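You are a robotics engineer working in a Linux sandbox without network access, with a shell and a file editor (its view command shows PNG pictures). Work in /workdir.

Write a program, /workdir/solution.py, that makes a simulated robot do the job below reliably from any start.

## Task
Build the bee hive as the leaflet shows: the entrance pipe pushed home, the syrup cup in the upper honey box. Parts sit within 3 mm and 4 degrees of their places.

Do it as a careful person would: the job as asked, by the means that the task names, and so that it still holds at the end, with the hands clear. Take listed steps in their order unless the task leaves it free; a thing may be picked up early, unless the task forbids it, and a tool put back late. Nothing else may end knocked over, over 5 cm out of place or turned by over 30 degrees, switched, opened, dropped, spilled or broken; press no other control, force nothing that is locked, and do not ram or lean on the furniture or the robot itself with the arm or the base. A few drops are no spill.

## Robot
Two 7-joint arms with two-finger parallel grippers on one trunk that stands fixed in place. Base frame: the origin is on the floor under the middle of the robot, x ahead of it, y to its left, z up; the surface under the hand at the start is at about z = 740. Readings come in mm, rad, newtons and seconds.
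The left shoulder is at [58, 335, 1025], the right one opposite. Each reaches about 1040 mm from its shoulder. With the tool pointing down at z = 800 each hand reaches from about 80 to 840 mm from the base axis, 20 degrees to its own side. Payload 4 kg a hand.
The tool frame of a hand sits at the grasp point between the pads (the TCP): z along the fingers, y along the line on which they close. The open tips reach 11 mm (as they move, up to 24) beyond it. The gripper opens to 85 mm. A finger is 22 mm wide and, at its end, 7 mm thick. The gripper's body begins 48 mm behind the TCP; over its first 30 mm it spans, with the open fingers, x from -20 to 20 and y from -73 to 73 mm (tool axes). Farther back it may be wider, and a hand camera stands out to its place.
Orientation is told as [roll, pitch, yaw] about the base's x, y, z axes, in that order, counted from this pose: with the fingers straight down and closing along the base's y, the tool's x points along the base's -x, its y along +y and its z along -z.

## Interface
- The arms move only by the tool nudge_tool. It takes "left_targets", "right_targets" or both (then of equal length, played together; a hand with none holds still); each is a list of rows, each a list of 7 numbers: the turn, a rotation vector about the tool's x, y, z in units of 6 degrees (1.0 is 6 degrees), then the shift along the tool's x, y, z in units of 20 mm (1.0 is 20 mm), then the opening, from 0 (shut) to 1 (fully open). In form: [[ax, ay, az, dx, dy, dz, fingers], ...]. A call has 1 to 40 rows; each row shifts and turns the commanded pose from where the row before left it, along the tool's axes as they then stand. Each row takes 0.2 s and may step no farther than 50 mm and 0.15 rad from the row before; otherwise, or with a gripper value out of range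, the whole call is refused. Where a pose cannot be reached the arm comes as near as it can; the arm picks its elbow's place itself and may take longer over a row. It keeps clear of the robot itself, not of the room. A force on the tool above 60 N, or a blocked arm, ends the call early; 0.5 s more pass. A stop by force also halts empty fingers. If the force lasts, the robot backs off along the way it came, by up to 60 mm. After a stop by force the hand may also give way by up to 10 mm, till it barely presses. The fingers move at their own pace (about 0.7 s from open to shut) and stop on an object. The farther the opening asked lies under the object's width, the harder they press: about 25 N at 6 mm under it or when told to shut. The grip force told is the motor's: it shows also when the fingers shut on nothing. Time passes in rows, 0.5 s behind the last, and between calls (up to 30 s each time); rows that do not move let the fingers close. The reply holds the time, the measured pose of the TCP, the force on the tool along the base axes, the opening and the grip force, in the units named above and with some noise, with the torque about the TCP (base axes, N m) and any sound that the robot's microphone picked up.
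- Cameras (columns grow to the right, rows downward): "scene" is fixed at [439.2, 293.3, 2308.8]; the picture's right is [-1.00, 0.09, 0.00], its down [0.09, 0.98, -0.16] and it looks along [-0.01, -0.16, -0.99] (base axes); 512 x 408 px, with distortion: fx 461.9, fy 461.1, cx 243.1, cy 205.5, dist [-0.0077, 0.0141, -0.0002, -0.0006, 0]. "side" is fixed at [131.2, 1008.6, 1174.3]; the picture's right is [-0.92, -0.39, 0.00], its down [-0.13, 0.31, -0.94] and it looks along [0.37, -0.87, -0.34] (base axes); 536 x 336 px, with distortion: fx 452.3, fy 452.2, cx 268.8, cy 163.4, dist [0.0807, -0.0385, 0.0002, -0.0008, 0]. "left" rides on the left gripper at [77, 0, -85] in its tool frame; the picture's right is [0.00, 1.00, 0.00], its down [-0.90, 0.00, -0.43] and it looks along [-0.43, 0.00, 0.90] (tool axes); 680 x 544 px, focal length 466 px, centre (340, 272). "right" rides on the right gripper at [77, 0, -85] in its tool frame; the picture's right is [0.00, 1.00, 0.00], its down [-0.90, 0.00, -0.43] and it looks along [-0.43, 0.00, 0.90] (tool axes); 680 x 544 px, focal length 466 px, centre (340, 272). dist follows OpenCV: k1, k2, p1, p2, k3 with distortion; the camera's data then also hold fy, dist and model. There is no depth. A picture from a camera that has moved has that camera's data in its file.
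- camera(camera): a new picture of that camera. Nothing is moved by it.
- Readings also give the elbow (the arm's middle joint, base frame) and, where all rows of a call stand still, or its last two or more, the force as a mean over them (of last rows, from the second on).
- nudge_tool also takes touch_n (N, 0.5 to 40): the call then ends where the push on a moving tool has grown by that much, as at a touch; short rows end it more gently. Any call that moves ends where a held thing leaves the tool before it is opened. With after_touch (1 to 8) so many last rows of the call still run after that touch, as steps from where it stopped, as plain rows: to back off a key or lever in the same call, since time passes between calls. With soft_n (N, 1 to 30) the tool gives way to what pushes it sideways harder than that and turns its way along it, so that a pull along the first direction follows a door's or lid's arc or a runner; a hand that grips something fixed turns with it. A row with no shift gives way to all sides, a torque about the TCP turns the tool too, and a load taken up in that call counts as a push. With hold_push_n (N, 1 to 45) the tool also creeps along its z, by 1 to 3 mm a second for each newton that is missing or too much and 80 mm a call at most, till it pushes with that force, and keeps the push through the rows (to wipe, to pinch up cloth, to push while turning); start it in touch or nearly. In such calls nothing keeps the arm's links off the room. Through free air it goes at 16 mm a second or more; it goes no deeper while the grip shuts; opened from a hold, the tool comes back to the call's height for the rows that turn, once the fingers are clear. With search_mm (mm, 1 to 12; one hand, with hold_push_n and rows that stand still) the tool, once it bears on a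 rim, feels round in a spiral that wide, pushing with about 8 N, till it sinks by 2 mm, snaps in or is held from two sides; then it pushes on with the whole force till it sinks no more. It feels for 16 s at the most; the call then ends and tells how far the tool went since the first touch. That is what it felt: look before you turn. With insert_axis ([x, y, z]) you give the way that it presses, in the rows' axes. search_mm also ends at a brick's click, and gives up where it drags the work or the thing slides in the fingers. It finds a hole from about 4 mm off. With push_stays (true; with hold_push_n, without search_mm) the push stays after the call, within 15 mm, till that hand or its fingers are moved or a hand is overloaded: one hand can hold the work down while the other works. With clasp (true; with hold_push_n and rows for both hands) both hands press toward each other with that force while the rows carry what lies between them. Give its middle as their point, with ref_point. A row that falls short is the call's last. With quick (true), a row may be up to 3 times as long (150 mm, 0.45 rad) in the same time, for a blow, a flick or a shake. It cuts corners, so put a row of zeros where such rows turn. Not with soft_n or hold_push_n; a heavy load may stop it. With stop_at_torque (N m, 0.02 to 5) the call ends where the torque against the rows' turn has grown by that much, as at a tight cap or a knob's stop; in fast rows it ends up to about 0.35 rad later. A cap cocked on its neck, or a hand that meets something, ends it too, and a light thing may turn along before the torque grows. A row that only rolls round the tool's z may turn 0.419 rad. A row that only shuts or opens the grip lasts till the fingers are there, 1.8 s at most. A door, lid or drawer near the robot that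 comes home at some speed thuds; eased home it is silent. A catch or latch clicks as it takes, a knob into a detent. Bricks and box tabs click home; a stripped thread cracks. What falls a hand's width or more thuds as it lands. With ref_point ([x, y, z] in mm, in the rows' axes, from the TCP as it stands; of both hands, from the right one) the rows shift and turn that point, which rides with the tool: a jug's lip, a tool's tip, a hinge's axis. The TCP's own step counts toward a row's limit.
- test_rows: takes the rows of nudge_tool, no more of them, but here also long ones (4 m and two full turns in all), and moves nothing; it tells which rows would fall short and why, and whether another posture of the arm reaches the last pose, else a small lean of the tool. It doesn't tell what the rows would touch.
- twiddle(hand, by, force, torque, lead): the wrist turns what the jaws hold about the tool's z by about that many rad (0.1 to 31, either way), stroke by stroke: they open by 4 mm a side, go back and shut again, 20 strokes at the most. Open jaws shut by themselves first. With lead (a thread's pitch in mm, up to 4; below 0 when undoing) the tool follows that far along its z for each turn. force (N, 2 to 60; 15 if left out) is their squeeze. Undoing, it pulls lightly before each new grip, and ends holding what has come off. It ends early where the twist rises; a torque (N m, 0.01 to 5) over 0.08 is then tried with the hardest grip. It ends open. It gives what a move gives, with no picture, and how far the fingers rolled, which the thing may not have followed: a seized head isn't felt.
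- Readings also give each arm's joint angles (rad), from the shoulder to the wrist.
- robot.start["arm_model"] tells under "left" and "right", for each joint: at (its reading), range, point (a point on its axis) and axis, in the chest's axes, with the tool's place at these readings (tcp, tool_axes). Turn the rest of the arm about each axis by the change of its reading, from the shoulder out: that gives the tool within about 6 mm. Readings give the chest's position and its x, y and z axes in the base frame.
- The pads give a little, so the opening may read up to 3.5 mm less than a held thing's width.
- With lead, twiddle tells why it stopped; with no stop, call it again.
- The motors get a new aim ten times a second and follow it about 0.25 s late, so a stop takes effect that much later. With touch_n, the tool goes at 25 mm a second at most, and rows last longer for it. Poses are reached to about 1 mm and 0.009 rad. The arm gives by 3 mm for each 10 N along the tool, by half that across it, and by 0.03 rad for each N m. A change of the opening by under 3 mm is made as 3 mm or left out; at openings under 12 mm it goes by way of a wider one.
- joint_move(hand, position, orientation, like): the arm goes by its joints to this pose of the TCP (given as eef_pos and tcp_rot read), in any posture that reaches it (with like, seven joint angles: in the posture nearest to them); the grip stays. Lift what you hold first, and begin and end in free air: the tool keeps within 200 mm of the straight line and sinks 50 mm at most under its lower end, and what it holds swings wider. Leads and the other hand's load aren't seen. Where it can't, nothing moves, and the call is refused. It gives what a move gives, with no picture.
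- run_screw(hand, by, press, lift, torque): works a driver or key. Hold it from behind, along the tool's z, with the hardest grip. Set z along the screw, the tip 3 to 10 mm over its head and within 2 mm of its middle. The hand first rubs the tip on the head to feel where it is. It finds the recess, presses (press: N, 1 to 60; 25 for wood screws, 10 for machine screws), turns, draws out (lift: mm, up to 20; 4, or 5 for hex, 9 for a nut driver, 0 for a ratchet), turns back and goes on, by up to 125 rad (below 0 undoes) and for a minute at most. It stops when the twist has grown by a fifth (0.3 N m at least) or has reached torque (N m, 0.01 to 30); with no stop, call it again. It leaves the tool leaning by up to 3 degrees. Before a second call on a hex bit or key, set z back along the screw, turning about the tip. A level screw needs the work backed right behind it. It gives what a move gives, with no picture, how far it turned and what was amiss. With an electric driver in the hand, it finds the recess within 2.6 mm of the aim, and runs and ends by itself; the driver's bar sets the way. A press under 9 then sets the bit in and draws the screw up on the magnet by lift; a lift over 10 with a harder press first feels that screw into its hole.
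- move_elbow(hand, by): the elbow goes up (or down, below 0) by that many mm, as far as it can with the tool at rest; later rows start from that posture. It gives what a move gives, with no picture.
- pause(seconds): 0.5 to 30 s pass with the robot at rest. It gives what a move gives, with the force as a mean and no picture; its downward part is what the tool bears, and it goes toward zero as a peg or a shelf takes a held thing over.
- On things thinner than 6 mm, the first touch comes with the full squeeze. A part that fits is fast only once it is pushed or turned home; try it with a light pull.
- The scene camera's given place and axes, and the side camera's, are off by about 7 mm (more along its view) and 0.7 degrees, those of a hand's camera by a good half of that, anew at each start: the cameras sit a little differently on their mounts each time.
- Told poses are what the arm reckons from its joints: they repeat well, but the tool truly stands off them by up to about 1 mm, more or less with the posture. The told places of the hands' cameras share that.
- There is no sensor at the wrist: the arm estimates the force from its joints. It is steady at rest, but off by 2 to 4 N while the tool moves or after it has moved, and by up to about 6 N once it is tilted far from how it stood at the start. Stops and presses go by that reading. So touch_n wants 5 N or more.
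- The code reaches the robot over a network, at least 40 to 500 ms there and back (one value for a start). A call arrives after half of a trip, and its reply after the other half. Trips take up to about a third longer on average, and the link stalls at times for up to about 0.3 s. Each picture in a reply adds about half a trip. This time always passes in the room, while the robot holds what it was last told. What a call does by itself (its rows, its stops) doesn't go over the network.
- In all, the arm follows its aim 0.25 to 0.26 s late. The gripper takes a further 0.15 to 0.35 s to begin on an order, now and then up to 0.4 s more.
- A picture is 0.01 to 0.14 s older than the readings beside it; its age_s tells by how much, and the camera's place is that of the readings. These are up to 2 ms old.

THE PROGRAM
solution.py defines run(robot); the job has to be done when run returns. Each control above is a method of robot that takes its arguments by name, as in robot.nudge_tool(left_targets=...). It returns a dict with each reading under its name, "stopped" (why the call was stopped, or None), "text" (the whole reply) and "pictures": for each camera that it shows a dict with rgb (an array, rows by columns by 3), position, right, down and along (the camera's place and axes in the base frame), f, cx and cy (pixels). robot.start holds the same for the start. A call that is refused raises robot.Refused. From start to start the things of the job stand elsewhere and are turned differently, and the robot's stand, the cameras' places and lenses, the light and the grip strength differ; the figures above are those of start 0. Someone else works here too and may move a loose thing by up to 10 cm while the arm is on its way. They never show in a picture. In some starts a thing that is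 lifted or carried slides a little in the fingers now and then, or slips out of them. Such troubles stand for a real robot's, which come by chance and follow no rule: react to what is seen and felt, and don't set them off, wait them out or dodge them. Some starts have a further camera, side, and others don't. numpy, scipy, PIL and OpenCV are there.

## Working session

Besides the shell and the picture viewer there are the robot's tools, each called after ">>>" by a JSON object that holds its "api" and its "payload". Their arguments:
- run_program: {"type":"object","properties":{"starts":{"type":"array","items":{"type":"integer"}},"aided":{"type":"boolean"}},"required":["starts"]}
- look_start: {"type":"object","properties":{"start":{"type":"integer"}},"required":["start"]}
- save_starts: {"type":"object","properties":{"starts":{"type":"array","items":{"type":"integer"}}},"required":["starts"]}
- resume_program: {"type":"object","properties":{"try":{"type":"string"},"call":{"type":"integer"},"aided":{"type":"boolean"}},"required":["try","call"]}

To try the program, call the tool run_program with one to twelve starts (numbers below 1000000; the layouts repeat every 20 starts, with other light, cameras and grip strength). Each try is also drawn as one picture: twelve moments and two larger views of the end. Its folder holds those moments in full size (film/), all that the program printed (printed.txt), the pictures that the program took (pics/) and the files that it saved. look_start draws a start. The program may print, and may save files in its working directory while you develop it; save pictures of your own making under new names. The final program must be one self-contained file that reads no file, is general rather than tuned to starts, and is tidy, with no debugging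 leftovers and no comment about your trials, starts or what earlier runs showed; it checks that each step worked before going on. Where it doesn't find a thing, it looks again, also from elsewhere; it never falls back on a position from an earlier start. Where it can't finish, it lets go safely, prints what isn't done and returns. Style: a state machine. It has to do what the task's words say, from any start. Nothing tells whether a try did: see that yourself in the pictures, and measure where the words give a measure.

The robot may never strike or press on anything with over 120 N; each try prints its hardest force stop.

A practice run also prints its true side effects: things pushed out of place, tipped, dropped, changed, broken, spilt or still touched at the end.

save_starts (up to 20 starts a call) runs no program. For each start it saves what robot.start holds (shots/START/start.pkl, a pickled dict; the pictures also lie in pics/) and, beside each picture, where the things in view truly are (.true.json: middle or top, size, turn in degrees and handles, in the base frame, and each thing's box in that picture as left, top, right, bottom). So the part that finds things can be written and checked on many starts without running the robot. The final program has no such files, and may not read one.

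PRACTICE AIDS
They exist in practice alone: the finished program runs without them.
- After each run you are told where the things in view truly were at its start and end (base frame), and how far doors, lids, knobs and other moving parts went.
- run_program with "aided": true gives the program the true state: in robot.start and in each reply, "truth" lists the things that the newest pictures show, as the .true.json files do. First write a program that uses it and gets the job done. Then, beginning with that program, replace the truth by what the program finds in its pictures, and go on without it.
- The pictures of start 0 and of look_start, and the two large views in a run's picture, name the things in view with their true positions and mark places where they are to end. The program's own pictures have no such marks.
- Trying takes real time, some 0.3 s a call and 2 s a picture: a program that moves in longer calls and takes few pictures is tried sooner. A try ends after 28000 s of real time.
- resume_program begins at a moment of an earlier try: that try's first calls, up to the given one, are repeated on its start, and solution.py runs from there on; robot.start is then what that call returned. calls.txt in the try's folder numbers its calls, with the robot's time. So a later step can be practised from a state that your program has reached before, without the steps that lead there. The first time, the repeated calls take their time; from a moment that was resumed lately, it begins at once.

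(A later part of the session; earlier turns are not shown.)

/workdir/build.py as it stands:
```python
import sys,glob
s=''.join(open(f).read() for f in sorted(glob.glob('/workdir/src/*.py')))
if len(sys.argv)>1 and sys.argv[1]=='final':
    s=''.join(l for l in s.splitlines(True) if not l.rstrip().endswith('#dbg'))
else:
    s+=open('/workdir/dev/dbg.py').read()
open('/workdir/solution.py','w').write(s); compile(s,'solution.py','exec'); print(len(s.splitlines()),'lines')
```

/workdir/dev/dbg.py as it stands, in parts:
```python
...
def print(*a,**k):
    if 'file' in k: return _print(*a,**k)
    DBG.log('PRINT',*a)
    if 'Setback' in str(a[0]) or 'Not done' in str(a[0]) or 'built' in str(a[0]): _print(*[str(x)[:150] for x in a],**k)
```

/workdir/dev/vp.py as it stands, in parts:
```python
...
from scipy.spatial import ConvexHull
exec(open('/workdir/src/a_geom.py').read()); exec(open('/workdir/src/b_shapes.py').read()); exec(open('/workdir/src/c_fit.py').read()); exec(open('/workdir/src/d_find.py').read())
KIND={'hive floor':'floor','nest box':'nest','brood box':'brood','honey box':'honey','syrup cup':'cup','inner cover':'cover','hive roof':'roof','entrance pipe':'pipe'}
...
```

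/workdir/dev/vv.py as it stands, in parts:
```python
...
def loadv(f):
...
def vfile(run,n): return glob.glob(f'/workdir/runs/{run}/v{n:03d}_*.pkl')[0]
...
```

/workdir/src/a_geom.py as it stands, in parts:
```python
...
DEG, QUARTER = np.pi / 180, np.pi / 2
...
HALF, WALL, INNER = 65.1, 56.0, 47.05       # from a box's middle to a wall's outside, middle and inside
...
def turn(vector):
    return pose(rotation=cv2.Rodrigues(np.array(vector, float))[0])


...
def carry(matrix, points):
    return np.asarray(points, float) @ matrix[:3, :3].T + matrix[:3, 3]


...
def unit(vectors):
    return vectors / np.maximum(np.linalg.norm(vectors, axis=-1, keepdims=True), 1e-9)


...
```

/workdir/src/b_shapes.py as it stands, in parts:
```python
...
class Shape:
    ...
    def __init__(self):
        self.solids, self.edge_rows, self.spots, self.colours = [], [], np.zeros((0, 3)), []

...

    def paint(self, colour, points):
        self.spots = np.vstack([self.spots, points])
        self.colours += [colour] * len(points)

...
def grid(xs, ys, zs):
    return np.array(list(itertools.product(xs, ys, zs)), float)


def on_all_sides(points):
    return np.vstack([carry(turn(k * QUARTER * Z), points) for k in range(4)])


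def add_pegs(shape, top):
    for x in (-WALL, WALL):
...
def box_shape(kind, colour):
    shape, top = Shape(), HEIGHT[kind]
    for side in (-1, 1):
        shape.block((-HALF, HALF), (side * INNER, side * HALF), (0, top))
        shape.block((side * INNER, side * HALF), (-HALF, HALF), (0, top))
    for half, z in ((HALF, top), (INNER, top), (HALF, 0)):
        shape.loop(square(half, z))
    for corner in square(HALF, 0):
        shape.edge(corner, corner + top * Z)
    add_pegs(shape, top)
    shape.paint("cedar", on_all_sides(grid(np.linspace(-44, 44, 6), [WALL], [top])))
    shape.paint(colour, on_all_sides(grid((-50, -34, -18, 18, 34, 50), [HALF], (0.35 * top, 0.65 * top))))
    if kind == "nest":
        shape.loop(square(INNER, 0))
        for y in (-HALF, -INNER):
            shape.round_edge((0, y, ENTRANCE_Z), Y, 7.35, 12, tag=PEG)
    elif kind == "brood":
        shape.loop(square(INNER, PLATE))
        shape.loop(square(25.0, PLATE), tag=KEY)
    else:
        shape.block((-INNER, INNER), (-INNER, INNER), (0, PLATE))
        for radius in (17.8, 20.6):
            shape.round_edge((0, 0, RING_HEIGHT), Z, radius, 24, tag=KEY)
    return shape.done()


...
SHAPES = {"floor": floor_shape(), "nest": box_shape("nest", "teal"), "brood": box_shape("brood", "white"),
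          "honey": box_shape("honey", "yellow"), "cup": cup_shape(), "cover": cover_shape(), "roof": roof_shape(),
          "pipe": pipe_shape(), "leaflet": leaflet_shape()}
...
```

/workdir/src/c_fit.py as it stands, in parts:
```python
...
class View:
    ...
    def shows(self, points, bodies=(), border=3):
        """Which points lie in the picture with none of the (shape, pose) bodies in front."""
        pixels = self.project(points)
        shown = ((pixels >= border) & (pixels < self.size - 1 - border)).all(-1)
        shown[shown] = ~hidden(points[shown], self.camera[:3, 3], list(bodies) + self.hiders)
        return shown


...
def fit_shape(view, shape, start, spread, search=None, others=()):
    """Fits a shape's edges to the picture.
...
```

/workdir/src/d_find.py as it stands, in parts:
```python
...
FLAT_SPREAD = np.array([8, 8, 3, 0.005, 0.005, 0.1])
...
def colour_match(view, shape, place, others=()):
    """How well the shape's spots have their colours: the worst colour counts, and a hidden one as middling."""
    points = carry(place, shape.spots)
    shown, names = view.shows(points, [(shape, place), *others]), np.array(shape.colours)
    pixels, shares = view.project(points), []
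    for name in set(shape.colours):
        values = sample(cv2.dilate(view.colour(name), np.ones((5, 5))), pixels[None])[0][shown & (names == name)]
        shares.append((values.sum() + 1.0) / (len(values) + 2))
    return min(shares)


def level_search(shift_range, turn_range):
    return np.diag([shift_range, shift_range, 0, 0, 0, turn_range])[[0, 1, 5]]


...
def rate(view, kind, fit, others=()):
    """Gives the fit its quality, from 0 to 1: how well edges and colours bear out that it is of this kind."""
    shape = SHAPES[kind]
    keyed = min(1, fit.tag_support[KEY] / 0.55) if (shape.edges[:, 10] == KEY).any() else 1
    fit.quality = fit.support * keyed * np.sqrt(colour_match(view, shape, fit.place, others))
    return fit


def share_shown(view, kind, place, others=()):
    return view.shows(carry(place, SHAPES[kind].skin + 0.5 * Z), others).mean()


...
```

View /tmp/m.png

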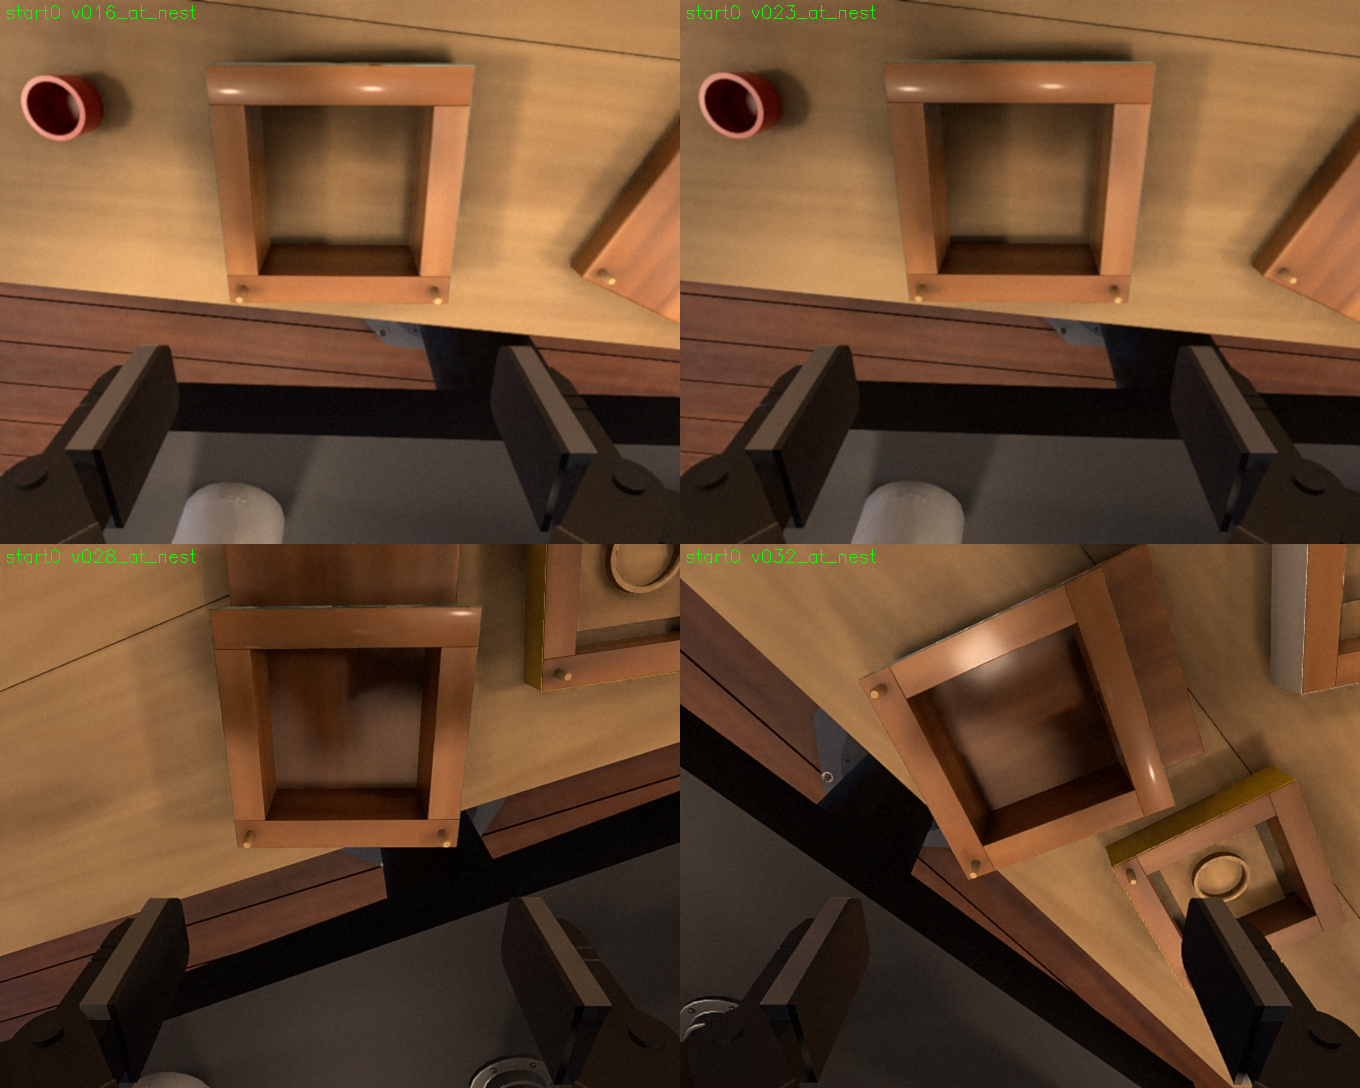

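```bash
cd /workdir; python3 - <<'EOF'
import re
def sub(f,a,b,n=1):
    s=open(f).read(); assert s.count(a)>=1,(f,a); open(f,'w').write(s.replace(a,b) if n==0 else s.replace(a,b,n))
sub('src/b_shapes.py','''        self.solids, self.edge_rows, self.spots, self.colours = [], [], np.zeros((0, 3)), []''','''        self.solids, self.edge_rows, self.spots, self.colours = [], [], np.zeros((0, 6)), []''')
sub('src/b_shapes.py','''    def paint(self, colour, points):
        self.spots = np.vstack([self.spots, points])
''','''    def paint(self, colour, points, facing=(0, 0, 0)):
        self.spots = np.vstack([self.spots, np.hstack([points, np.tile(facing, (len(points), 1))])])
''')
sub('src/b_shapes.py','''def on_all_sides(points):
    return np.vstack([carry(turn(k * QUARTER * Z), points) for k in range(4)])


''','')
sub('src/b_shapes.py','''    shape.paint("cedar", on_all_sides(grid(np.linspace(-44, 44, 6), [WALL], [top])))
    shape.paint(colour, on_all_sides(grid((-50, -34, -18, 18, 34, 50), [HALF], (0.35 * top, 0.65 * top))))
''','''    for side in (turn(k * QUARTER * Z) for k in range(4)):
        shape.paint("cedar", carry(side, grid(np.linspace(-44, 44, 6), [WALL], [top])))
        shape.paint(colour, carry(side, grid((-50, -34, -18, 18, 34, 50), [HALF], (0.35 * top, 0.65 * top))),
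                    carry(side, Y))
''')
sub('src/d_find.py','''    points = carry(place, shape.spots)
    shown, names = view.shows(points, [(shape, place), *others]), np.array(shape.colours)
''','''    points, facing = carry(place, shape.spots[:, :3]), shape.spots[:, 3:] @ place[:3, :3].T
    shown, names = view.shows(points, [(shape, place), *others]), np.array(shape.colours)
    shown &= ~facing.any(1) | ((facing * unit(view.camera[:3, 3] - points)).sum(1) > 0.2)
''')
EOF
cat > /tmp/t1.py <<'EOF'
exec(open('/workdir/dev/vv.py').read())
for n in list(range(15,45)):
    v=loadv(vfile('011_start0',n)); B=[(SHAPES[k],T) for k,T,_,_ in v.things]; out=[]
    for k,T,cur,b in v.things:
        if k!='leaflet' and share_shown(v,k,T,[x for x in B if x[1] is not T])>0.5:
            O=[x for x in B if x[1] is not T]
            f=rate(v,k,fit_shape(v,SHAPES[k],T,FLAT_SPREAD,level_search(10,0.1),O),O); out.append(f'{k} {f.support:.2f}/{f.quality:.2f}')
    print(n,out)
EOF
export OMP_NUM_THREADS=1; python3 /tmp/t1.py; grep -n "on_all_sides" src/*
```

```text
15 ['floor 0.70/0.69']
16 ['cup 0.73/0.63', 'nest 0.76/0.54']
17 ['cup 0.72/0.63', 'nest 0.75/0.53']
18 ['floor 0.73/0.72', 'cup 0.73/0.71', 'nest 0.81/0.57']
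19 ['honey 0.75/0.71', 'cover 0.88/0.85', 'cup 0.60/0.58', 'nest 0.83/0.59']
20 ['floor 0.76/0.72', 'nest 0.79/0.56']
21 ['floor 0.77/0.73', 'honey 0.79/0.76', 'nest 0.84/0.59', 'honey 0.74/0.71']
22 ['floor 0.73/0.72', 'cup 0.73/0.72', 'nest 0.78/0.55']
23 ['cup 0.73/0.61', 'nest 0.76/0.53']
24 ['nest 0.80/0.56']
25 []
26 []
27 ['nest 0.75/0.53']
28 ['nest 0.81/0.57']
29 ['nest 0.82/0.58']
30 ['nest 0.85/0.60', 'honey 0.78/0.75']
31 ['nest 0.88/0.62', 'brood 0.84/0.81', 'honey 0.77/0.72']
32 ['nest 0.86/0.60', 'honey 0.71/0.69']
33 ['nest 0.87/0.62', 'brood 0.85/0.82', 'honey 0.78/0.73']
34 ['nest 0.86/0.61', 'honey 0.79/0.76']
35 ['nest 0.82/0.58']
36 ['nest 0.86/0.61', 'honey 0.79/0.76']
37 ['nest 0.87/0.61', 'brood 0.84/0.81', 'honey 0.77/0.72']
38 ['pipe 0.80/0.78']
39 ['nest 0.82/0.58']
40 ['nest 0.82/0.58']
41 ['nest 0.84/0.59', 'honey 0.79/0.76']
42 ['nest 0.87/0.61', 'brood 0.85/0.82', 'honey 0.78/0.73']
43 ['nest 0.84/0.59', 'honey 0.72/0.69']
44 ['nest 0.87/0.62', 'brood 0.84/0.81', 'honey 0.77/0.72']
```

```bash
cd /workdir; sed -i 's/shares.append((values.sum() + 1.0) \/ (len(values) + 2))/shares.append((values.sum() + 1.4) \/ (len(values) + 2))/' src/d_find.py; python3 build.py
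```

```text
1665 lines
```

>>> {"api": "run_program", "payload": {"starts": [0,2,3,4], "aided": true}}

```text
start 0: the program ran to its end; ended at 620 s after 307 calls; force stops 0; side effects: none; picture: runs/012_start0/film.png
truly, at the start (base frame, mm): hive floor middle [374.0, -8.0, 757.0], turned 67.0 degrees; nest box middle [380.0, 243.0, 771.0], turned 92.0 degrees; brood box middle [573.0, -87.0, 766.0], turned -125.0 degrees; honey box middle [371.0, -195.0, 762.0], turned 74.0 degrees; honey box middle [601.0, 212.0, 762.0], turned 114.0 degrees; syrup cup middle [418.0, 402.0, 752.0], turned -5.0 degrees; inner cover middle [559.0, 482.0, 750.0], turned -139.0 degrees; hive roof middle [522.0, -441.0, 772.0], turned 139.0 degrees; entrance pipe middle [301.0, -398.0, 752.0], turned 7.0 degrees
truly, at the end (base frame, mm): hive floor middle [373.0, -8.0, 757.0], turned 67.0 degrees; nest box middle [358.0, -1.0, 793.0], turned 67.0 degrees; brood box middle [359.0, -1.0, 838.0], turned 67.0 degrees; honey box middle [358.0, -1.0, 874.0], turned 66.0 degrees; honey box middle [358.0, -1.0, 906.0], turned 67.0 degrees; syrup cup middle [357.0, -1.0, 900.0], turned -163.0 degrees; inner cover middle [358.0, -1.0, 926.0], turned 67.0 degrees; hive roof middle [358.0, -1.0, 952.0], turned 67.0 degrees; entrance pipe middle [417.0, -27.0, 785.0], turned 66.0 degrees
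Setback: the brood box is not to be found
The hive is built.

start 2: the program ran to its end; ended at 683 s after 379 calls; force stops 0; side effects: none; picture: runs/012_start2/film.png
truly, at the start (base frame, mm): hive floor middle [431.0, -11.0, 757.0], turned -81.0 degrees; nest box middle [401.0, 165.0, 771.0], turned -173.0 degrees; brood box middle [556.0, -206.0, 766.0], turned -14.0 degrees; honey box middle [389.0, -228.0, 762.0], turned -84.0 degrees; honey box middle [579.0, 221.0, 762.0], turned -170.0 degrees; syrup cup middle [283.0, 194.0, 752.0], turned 29.0 degrees; inner cover middle [539.0, 396.0, 750.0], turned -153.0 degrees; hive roof middle [547.0, -446.0, 772.0], turned 90.0 degrees; entrance pipe middle [373.0, -372.0, 752.0], turned 72.0 degrees; hive leaflet middle [804.0, 7.0, 873.0], turned -92.0 degrees
truly, at the end (base frame, mm): hive floor middle [435.0, -11.0, 757.0], turned -82.0 degrees; nest box middle [453.0, -8.0, 793.0], turned -82.0 degrees; brood box middle [453.0, -7.0, 838.0], turned -81.0 degrees; honey box middle [453.0, -7.0, 874.0], turned -81.0 degrees; honey box middle [453.0, -6.0, 906.0], turned -81.0 degrees; syrup cup middle [453.0, -6.0, 900.0], turned -4.0 degrees; inner cover middle [453.0, -7.0, 926.0], turned -81.0 degrees; hive roof middle [452.0, -6.0, 952.0], turned 99.0 degrees; entrance pipe middle [388.0, -16.0, 785.0], turned -85.0 degrees
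Setback: the entrance pipe does not sit right
Setback: the entrance pipe is not where it was
Setback: the entrance pipe is not where it was
Setback: the left hand was stopped: stopped in row 11 (left hand): the held thing left the tool; the commanded pose is now the measured one
The hive is built.

start 3: the program ran to its end; ended at 941 s after 484 calls; force stops 0; side effects: none; picture: runs/012_start3/film.png
truly, at the start (base frame, mm): hive floor middle [467.0, 70.0, 757.0], turned 126.0 degrees; nest box middle [399.0, 275.0, 771.0], turned -168.0 degrees; brood box middle [616.0, -162.0, 766.0], turned -61.0 degrees; honey box middle [417.0, -165.0, 762.0], turned 35.0 degrees; honey box middle [579.0, 280.0, 762.0], turned 92.0 degrees; syrup cup middle [367.0, 466.0, 752.0], turned -90.0 degrees; inner cover middle [674.0, 484.0, 750.0], turned 3.0 degrees; hive roof middle [584.0, -378.0, 772.0], turned 165.0 degrees; entrance pipe middle [410.0, -297.0, 752.0], turned -126.0 degrees
truly, at the end (base frame, mm): hive floor middle [467.0, 72.0, 757.0], turned 127.0 degrees; nest box middle [453.0, 60.0, 793.0], turned 127.0 degrees; brood box middle [616.0, -162.0, 766.0], turned -61.0 degrees; honey box middle [417.0, -165.0, 762.0], turned 35.0 degrees; honey box middle [579.0, 280.0, 762.0], turned 92.0 degrees; syrup cup middle [367.0, 466.0, 752.0], turned -90.0 degrees; inner cover middle [674.0, 484.0, 750.0], turned 3.0 degrees; hive roof middle [584.0, -378.0, 772.0], turned 165.0 degrees; entrance pipe middle [509.0, 105.0, 785.0], turned 132.0 degrees
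Setback: the entrance pipe does not hang in the hand as it should
Setback: the left hand falls short of its place
Setback: the entrance pipe does not sit right
Setback: the entrance pipe is not to be found
Setback: no grip reaches the entrance pipe and its place
Setback: no grip reaches the entrance pipe and its place
Setback: no grip reaches the entrance pipe and its place
Setback: no grip reaches the entrance pipe and its place
Not done: entrance pipe, brood box, honey box, honey box, syrup cup, inner cover, roof.

start 4: the program ran to its end; ended at 607 s after 301 calls; force stops 0; side effects: none; picture: runs/012_start4/film.png
truly, at the start (base frame, mm): hive floor middle [627.0, 91.0, 757.0], turned -101.0 degrees; nest box middle [472.0, 257.0, 771.0], turned -86.0 degrees; brood box middle [690.0, -103.0, 766.0], turned -177.0 degrees; honey box middle [480.0, -137.0, 762.0], turned -129.0 degrees; honey box middle [692.0, 280.0, 762.0], turned -107.0 degrees; syrup cup middle [485.0, 428.0, 752.0], turned 59.0 degrees; inner cover middle [632.0, 465.0, 750.0], turned 87.0 degrees; hive roof middle [684.0, -346.0, 772.0], turned -175.0 degrees; entrance pipe middle [468.0, 99.0, 752.0], turned 98.0 degrees
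truly, at the end (base frame, mm): hive floor middle [627.0, 87.0, 757.0], turned -100.0 degrees; nest box middle [645.0, 83.0, 793.0], turned -100.0 degrees; brood box middle [690.0, -103.0, 766.0], turned -177.0 degrees; honey box middle [480.0, -137.0, 762.0], turned -129.0 degrees; honey box middle [692.0, 280.0, 762.0], turned -107.0 degrees; syrup cup middle [485.0, 428.0, 752.0], turned 59.0 degrees; inner cover middle [632.0, 465.0, 750.0], turned 87.0 degrees; hive roof middle [684.0, -346.0, 772.0], turned -175.0 degrees; entrance pipe middle [580.0, 94.0, 785.0], turned -99.0 degrees
Setback: the nest box is not where it was
Setback: the left hand falls short of its place
Setback: the entrance pipe is not where it was
Setback: the entrance pipe is not where it was
Setback: the entrance pipe is not to be found
Setback: the entrance pipe is not where it was
Setback: the entrance pipe is not where it was
Setback: the entrance pipe is not where it was
Setback: the entrance pipe does not sit right
Not done: entrance pipe, brood box, honey box, honey box, syrup cup, inner cover, roof.
```

```bash
cd /workdir; sed -n '/== choose  t/,$p' runs/012_start0/log.txt | grep -v "^ *$" | cut -c1-260 | sed -n 22,200p
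```

```text
== release nest t=139.8 call=54 cpu=23
== verify nest t=144.5 call=57 cpu=23
    pic 20 at_nest left call=60
    verify [-0.3 0.0 0.4 -0.0 0.1 0.5] 0.63 379
    PRINT The nest box is in place.
    built [('hive ', [373.0, -8.0, 757.0], 67.0, 740.0), ('nest ', [357.0, -1.0, 793.0], 67.0, 762.0)]
== choose  t=148.1 call=60 cpu=24
    plan pipe right 0.69 True [ -0. -20.   0.] True
== inspect pipe t=148.1 call=60 cpu=24
    pic 21 at_nest right call=63
    fit nest [0.2 -0.7 0.0 -0.0 0.0 -0.1] sup 0.83 q 0.69 n 379 true-est [-0.4 -0.1 0.1] yaw -0.1 tilt 0
    pic 22 at_pipe right call=65
    fit pipe [1.8 -3.5 0.0 0.0 -0.0 -0.4] sup 0.79 q 0.78 n 123 true-est [-0.3 0.1 -0.1] yaw 0.4 tilt 0
    plan pipe right 0.66 True [ -0. -20.   0.] True
== pick pipe t=163.2 call=65 cpu=24
    pic 23 over_pipe right call=67
    fit pipe [0.1 -0.0 -0.1 0.0 -0.0 0.1] sup 0.88 q 0.87 n 94 true-est [-0.4 0.1 0.0] yaw 0.3 tilt 0
    gap 24.2 F [ 0. -1.  0.] [-0.1 -0.5 -0.4 0.1 -0.4 0.0]
    pic 24 held_pipe right call=75
    inhand pipe [-0.0 0.1 0.6 0.0 -1.1 -0.2] sup 0.58 n 68 true-est [1.3 -0.2 -0.1] yaw 0.2 tilt 0
== bring pipe t=178.7 call=75 cpu=24
== brace pipe t=184.4 call=76 cpu=24
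    pic 25 over_nest left call=78
    fit nest [-1.0 0.5 0.6 0.1 0.1 0.1] sup 0.76 q 0.63 n 249 true-est [0.3 0.6 -0.5] yaw -0.2 tilt 0
    gap 17.9 F [1. 2. 2.] [0.4 -0.2 -0.2 0.0 -0.3 0.2]
== push_home pipe t=200.1 call=84 cpu=24
    pic 26 held_pipe right call=85
    inhand pipe [0.8 -0.6 -0.9 0.4 0.2 0.0] sup 0.60 n 84 true-est [-0.6 -0.0 -0.7] yaw -0.1 tilt 1
    fit nest [1.1 -1.0 -0.2 -0.1 0.0 -0.0] sup 0.95 q 0.79 n 62 true-est [0.1 -0.1 -0.3] yaw -0.1 tilt 0
    pic 27 held_pipe right call=88
    inhand pipe [-1.2 -0.5 1.8 -0.7 -1.6 0.2] sup 0.73 n 72 true-est [1.3 -0.9 1.0] yaw -0.2 tilt 1
    fit nest [0.6 -0.7 -0.1 0.0 0.0 0.2] sup 0.84 q 0.70 n 19 true-est [0.5 0.3 -0.4] yaw -0.3 tilt 0
    aligned [0.6 -0.1 0.7 0.1 0.1 0.0] bias [0.2 0.5 0.3 -0.1 -0.1 -0.0]
    <30.5 1N>    <27.3 3N>    <24.5 2N>    <21.7 2N>    <19.0 3N>    <15.7 4N>    <13.0 4N>    <9.9 3N>    <6.7 3N>    <3.8 3N>    <0.2 3N>    <-0.2 6N>    <-0.1 8N>    <-0.1 13N>    
== release pipe t=233.8 call=106 cpu=25
== verify pipe t=243.7 call=112 cpu=25
    pic 28 at_pipe right call=116
    fit nest [1.1 -2.6 0.3 -0.1 -0.0 -0.3] sup 0.84 q 0.71 n 220 true-est [-0.2 0.3 -0.3] yaw 0.2 tilt 0
    verify [-0.6 -1.0 0.7 1.1 -0.1 -0.5] 0.46 72
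    PRINT The entrance pipe is in place.
    built [('hive ', [373.0, -8.0, 757.0], 67.0, 740.0), ('nest ', [358.0, -1.0, 793.0], 67.0, 762.0), ('entra', [417.0, -27.0, 785.0], 67.0, 772.0)]
== choose  t=252.5 call=116 cpu=25
    plan brood right 0.15 True [ 0.  0. -0.] False
== inspect brood t=252.5 call=116 cpu=25
    pic 29 at_nest right call=118
    fit nest [-0.3 0.1 0.2 -0.0 -0.0 0.1] sup 0.80 q 0.67 n 375 true-est [-0.0 0.5 -0.5] yaw 0.1 tilt 0
    pic 30 at_brood right call=120
    fit brood [-0.6 0.2 0.3 0.1 0.1 -0.0] sup 0.78 q 0.66 n 409 true-est [-0.5 -0.3 -0.3] yaw 0.2 tilt 0
    plan brood right 0.15 True [ 0.  0. -0.] False
== pick brood t=266.7 call=120 cpu=26
    pic 31 over_brood right call=122
    fit brood [-0.2 -0.2 0.4 0.1 0.1 0.1] sup 0.85 q 0.71 n 266 true-est [-0.4 -0.6 -0.8] yaw 0.0 tilt 0
    gap 17.9 F [ 0. -1.  1.] [-0.1 -0.4 -0.5 -0.0 0.0 -0.2]
    pic 32 held_brood right call=130
    inhand brood [-0.2 -0.5 0.6 -0.0 0.1 -0.3] sup 0.84 n 164 true-est [-0.5 0.2 -0.3] yaw -0.2 tilt 0
== bring brood t=282.6 call=130 cpu=26
    pic 33 held_brood right call=132
    inhand brood [-0.2 -0.0 -0.8 0.2 -0.2 0.0] sup 0.86 n 164 true-est [0.2 0.6 -1.6] yaw 0.4 tilt 1
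    fit nest [-0.3 0.3 0.3 0.2 0.0 -0.0] sup 0.58 q 0.49 n 178 true-est [0.3 0.7 -0.8] yaw 0.1 tilt 0
== set_down brood t=289.8 call=132 cpu=26
    aligned [-0.3 0.5 18.0 0.2 0.1 0.1] bias [-0.6 0.2 1.8 0.1 -0.1 0.3]
    left 0.8 F [-1. -2.  9.]
== release brood t=297.6 call=136 cpu=26
== verify brood t=302.3 call=139 cpu=26
    pic 34 at_brood right call=142
    verify [0.1 -0.6 0.2 -0.1 0.0 -0.4] 0.61 409
    PRINT The brood box is in place.
    built [('hive ', [373.0, -8.0, 757.0], 67.0, 740.0), ('nest ', [358.0, -1.0, 793.0], 67.0, 762.0), ('brood', [359.0, -1.0, 838.0], 67.0, 812.0), ('entra', [417.0, -27.0, 785.0], 66.0, 772.0)]
== choose  t=305.8 call=142 cpu=26
    plan honey left 0.2 True [0. 0. 0.] False
== inspect honey t=305.8 call=142 cpu=26
    pic 35 at_brood left call=145
    fit brood [-0.5 -0.2 0.4 -0.0 -0.0 -0.0] sup 0.59 q 0.40 n 409 true-est [0.4 1.2 -0.8] yaw 0.5 tilt 0
    search brood []
    pic 36 at_brood left call=147
    fit brood [-0.4 -0.2 0.4 -0.0 -0.0 -0.0] sup 0.58 q 0.39 n 409 true-est [0.4 1.1 -0.8] yaw 0.6 tilt 0
    search brood []
    pic 37 at_brood left call=149
    pic 38 at_brood left call=151
    search brood [(array([358.,  -2., 813.]), np.float64(0.49))]
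    pic 39 at_brood left call=153
    fit brood [0.6 -0.8 0.1 0.0 0.1 0.2] sup 0.62 q 0.34 n 367 true-est [0.3 0.6 -1.3] yaw 0.3 tilt 0
    search brood []
    pic 40 at_brood left call=155
    pic 41 at_brood left call=157
    search brood [(array([359.,  -2., 815.]), np.float64(0.48))]
    pic 42 at_brood left call=159
    fit brood [0.1 0.2 -2.6 -0.0 -0.0 -0.1] sup 0.58 q 0.41 n 392 true-est [0.4 1.3 -0.7] yaw 0.5 tilt 0
    search brood []
    pic 43 at_brood left call=161
    pic 44 at_brood left call=163
    search brood [(array([358.,  -2., 814.]), np.float64(0.53))]
    PRINT Setback: the brood box is not to be found
== recover honey t=347.4 call=163 cpu=29
== choose honey t=347.4 call=163 cpu=29
    pic 45 at_honey right call=166
    fit honey [0.8 -0.3 0.7 -0.1 -0.0 -0.1] sup 0.77 q 0.64 n 338 true-est [-0.4 -0.1 -0.8] yaw 0.3 tilt 0
    plan honey right 0.21 True [ -0. -10.  -0.] False
== inspect honey t=356.7 call=166 cpu=29
    pic 46 at_brood right call=168
    fit brood [1.4 -0.7 -1.2 -0.1 0.1 0.3] sup 0.78 q 0.65 n 409 true-est [0.0 0.3 -0.5] yaw 0.4 tilt 0
    pic 47 at_honey right call=170
    fit honey [-0.2 0.1 -0.1 -0.1 -0.0 0.0] sup 0.77 q 0.64 n 338 true-est [-0.2 0.0 -0.6] yaw 0.3 tilt 0
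    plan honey right 0.21 True [ -0. -10.  -0.] False
== pick honey t=363.8 call=170 cpu=30
    pic 48 over_honey right call=172
    fit honey [0.1 0.1 -0.2 -0.0 0.1 -0.0] sup 0.79 q 0.75 n 238 true-est [-0.1 -0.1 -0.4] yaw 0.3 tilt 0
    gap 17.9 F [-1. -1.  1.] [0.1 0.0 -0.3 0.1 -0.1 0.0]
    pic 49 held_honey right call=180
    inhand honey [0.1 -0.0 -0.5 -0.3 -0.3 -0.0] sup 0.71 n 160 true-est [-0.3 -0.2 -0.8] yaw 0.2 tilt 0
== bring honey t=379.4 call=180 cpu=30
    pic 50 held_honey right call=182
    inhand honey [-0.1 -0.2 -1.0 -0.0 0.1 -0.0] sup 0.74 n 152 true-est [-0.3 -0.2 -2.0] yaw 0.1 tilt 0
    fit brood [0.2 -0.3 0.5 -0.2 -0.0 0.1] sup 0.91 q 0.00 n 77 true-est [-0.3 0.2 -1.0] yaw 0.4 tilt 0
== set_down honey t=383.7 call=182 cpu=30
    aligned [0.3 -0.3 18.4 0.5 -0.1 -0.2] bias [1.1 -0.6 1.9 -0.1 0.0 0.3]
    left 1.8 F [-3. -0. 14.]
== release honey t=391.4 call=186 cpu=30
== verify honey t=396.0 call=189 cpu=30
    pic 51 at_honey right call=192
    verify [0.5 0.3 0.6 -0.5 0.4 -0.2] 0.66 338
    PRINT The honey box is in place.
    built [('hive ', [373.0, -8.0, 757.0], 67.0, 740.0), ('nest ', [358.0, -1.0, 793.0], 67.0, 762.0), ('brood', [359.0, -1.0, 838.0], 67.0, 812.0), ('honey', [359.0, -1.0, 874.0], 66.0, 852.0), ('entra', [417.0, -27.0, 785.0], 66.0, 772.0)]
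== choose  t=399.6 call=192 cpu=30
    plan honey left 0.0 True [0. 0. 0.] False
== inspect honey t=399.6 call=192 cpu=30
    pic 52 at_honey left call=195
    fit honey [-1.1 0.6 -0.2 0.0 0.0 -0.1] sup 0.73 q 0.61 n 338 true-est [1.0 0.5 -0.6] yaw -0.2 tilt 0
    pic 53 at_honey left call=197
    fit honey [-0.8 0.3 0.5 -0.0 0.1 -0.0] sup 0.73 q 0.61 n 338 true-est [-0.4 1.6 -0.5] yaw 0.2 tilt 0
    plan honey left 0.0 True [0. 0. 0.] False
== pick honey t=414.1 call=197 cpu=31
    pic 54 over_honey left call=199
    fit honey [0.4 0.1 -0.2 0.1 0.1 0.0] sup 0.71 q 0.59 n 242 true-est [-0.2 1.3 -0.3] yaw 0.2 tilt 0
    gap 17.9 F [1. 3. 0.] [0.1 -0.1 -0.1 -0.1 0.3 -0.2]
    pic 55 held_honey left call=207
    inhand honey [-0.2 -0.5 -1.3 -0.7 -0.2 -0.2] sup 0.70 n 148 true-est [-0.0 1.1 -1.6] yaw -0.0 tilt 0
== bring honey t=429.6 call=207 cpu=31
    pic 56 held_honey left call=209
    inhand honey [-0.4 -0.3 -0.2 0.3 0.0 -0.0] sup 0.71 n 146 true-est [0.9 1.0 -2.5] yaw 0.1 tilt 1
    fit honey [0.2 -0.1 0.1 -0.0 -0.1 0.1] sup 0.82 q 0.00 n 74 true-est [0.9 0.4 -0.7] yaw -0.3 tilt 0
== set_down honey t=435.1 call=209 cpu=31
    aligned [0.1 -0.2 18.0 0.1 0.1 0.2] bias [-0.3 -0.2 -0.4 0.0 -0.1 -0.3]
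    left 1.6 F [ 1.  4. 13.]
== release honey t=442.9 call=213 cpu=31
== verify honey t=447.7 call=216 cpu=31
    pic 57 at_honey left call=219
    verify [0.2 -0.0 -0.3 0.3 0.2 0.3] 0.63 338
    PRINT The honey box is in place.
    built [('hive ', [373.0, -8.0, 757.0], 67.0, 740.0), ('nest ', [358.0, -1.0, 793.0], 67.0, 762.0), ('brood', [359.0, -1.0, 838.0], 67.0, 812.0), ('honey', [359.0, -1.0, 874.0], 66.0, 852.0), ('honey', [359.0, -1.0, 906.0], 66.0, 884.0), ('entra', [417.0, -
== choose  t=451.4 call=219 cpu=31
    plan cup left 0.33 True [ 0.  0. -0.] False
== inspect cup t=451.4 call=219 cpu=37
    pic 58 at_honey left call=221
    fit honey [0.1 -0.1 -0.4 0.1 -0.0 -0.0] sup 0.71 q 0.59 n 291 true-est [0.8 0.4 0.4] yaw -0.5 tilt 0
    pic 59 at_cup left call=223
    fit cup [-0.2 -0.4 0.0 -0.0 0.0 -0.3] sup 0.78 q 0.75 n 85 true-est [0.5 0.5 -0.0] yaw -4.6 tilt 0
    plan cup left 0.33 True [0. 0. 0.] False
== pick cup t=467.5 call=223 cpu=43
    pic 60 over_cup left call=225
    fit cup [0.4 0.0 -0.3 0.0 -0.0 0.0] sup 0.80 q 0.78 n 83 true-est [0.1 0.5 0.2] yaw -4.7 tilt 0
    gap 33.5 F [0. 0. 2.] [0.6 -0.3 -0.6 -0.1 -0.1 -0.2]
    pic 61 held_cup left call=233
    inhand cup [-1.1 -0.7 1.4 -0.1 -0.9 -0.1] sup 0.80 n 79 true-est [0.8 0.6 0.9] yaw -4.7 tilt 0
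== bring cup t=488.7 call=233 cpu=43
    pic 62 held_cup left call=235
    inhand cup [-0.1 -0.2 -1.2 0.2 -0.0 0.1] sup 0.75 n 79 true-est [-0.0 0.9 -0.1] yaw -4.2 tilt 1
    fit honey [-0.1 -0.0 0.7 0.1 0.0 -0.0] sup 0.76 q 0.63 n 232 true-est [0.9 0.5 -0.3] yaw -0.5 tilt 0
== set_down cup t=495.6 call=235 cpu=43
    aligned [0.1 -0.1 9.6 -0.0 0.1 -0.2] bias [-0.4 0.3 -0.3 0.0 0.1 -0.3]
    STOP left stopped in row 5 (left hand): the force on the tool changed by as much as was asked; the commanded pose now lies on the row's line, as far along as the tool got
    left 0.1 F [2. 3. 3.]
== release cup t=503.2 call=239 cpu=43
== verify cup t=507.9 call=242 cpu=43
    pic 63 at_cup left call=245
    fit honey [-0.8 0.6 0.0 0.1 0.0 -0.1] sup 0.75 q 0.54 n 232 true-est [0.8 1.0 -0.4] yaw -0.4 tilt 0
    verify [0.2 -0.7 -0.0 0.1 -0.6 0.2] 0.8 82
    PRINT The syrup cup is in place.
    built [('hive ', [373.0, -8.0, 757.0], 67.0, 740.0), ('nest ', [358.0, -1.0, 793.0], 67.0, 762.0), ('brood', [359.0, -1.0, 838.0], 67.0, 812.0), ('honey', [358.0, -1.0, 874.0], 66.0, 852.0), ('honey', [358.0, -1.0, 906.0], 66.0, 884.0), ('syrup', [357.0, -
```

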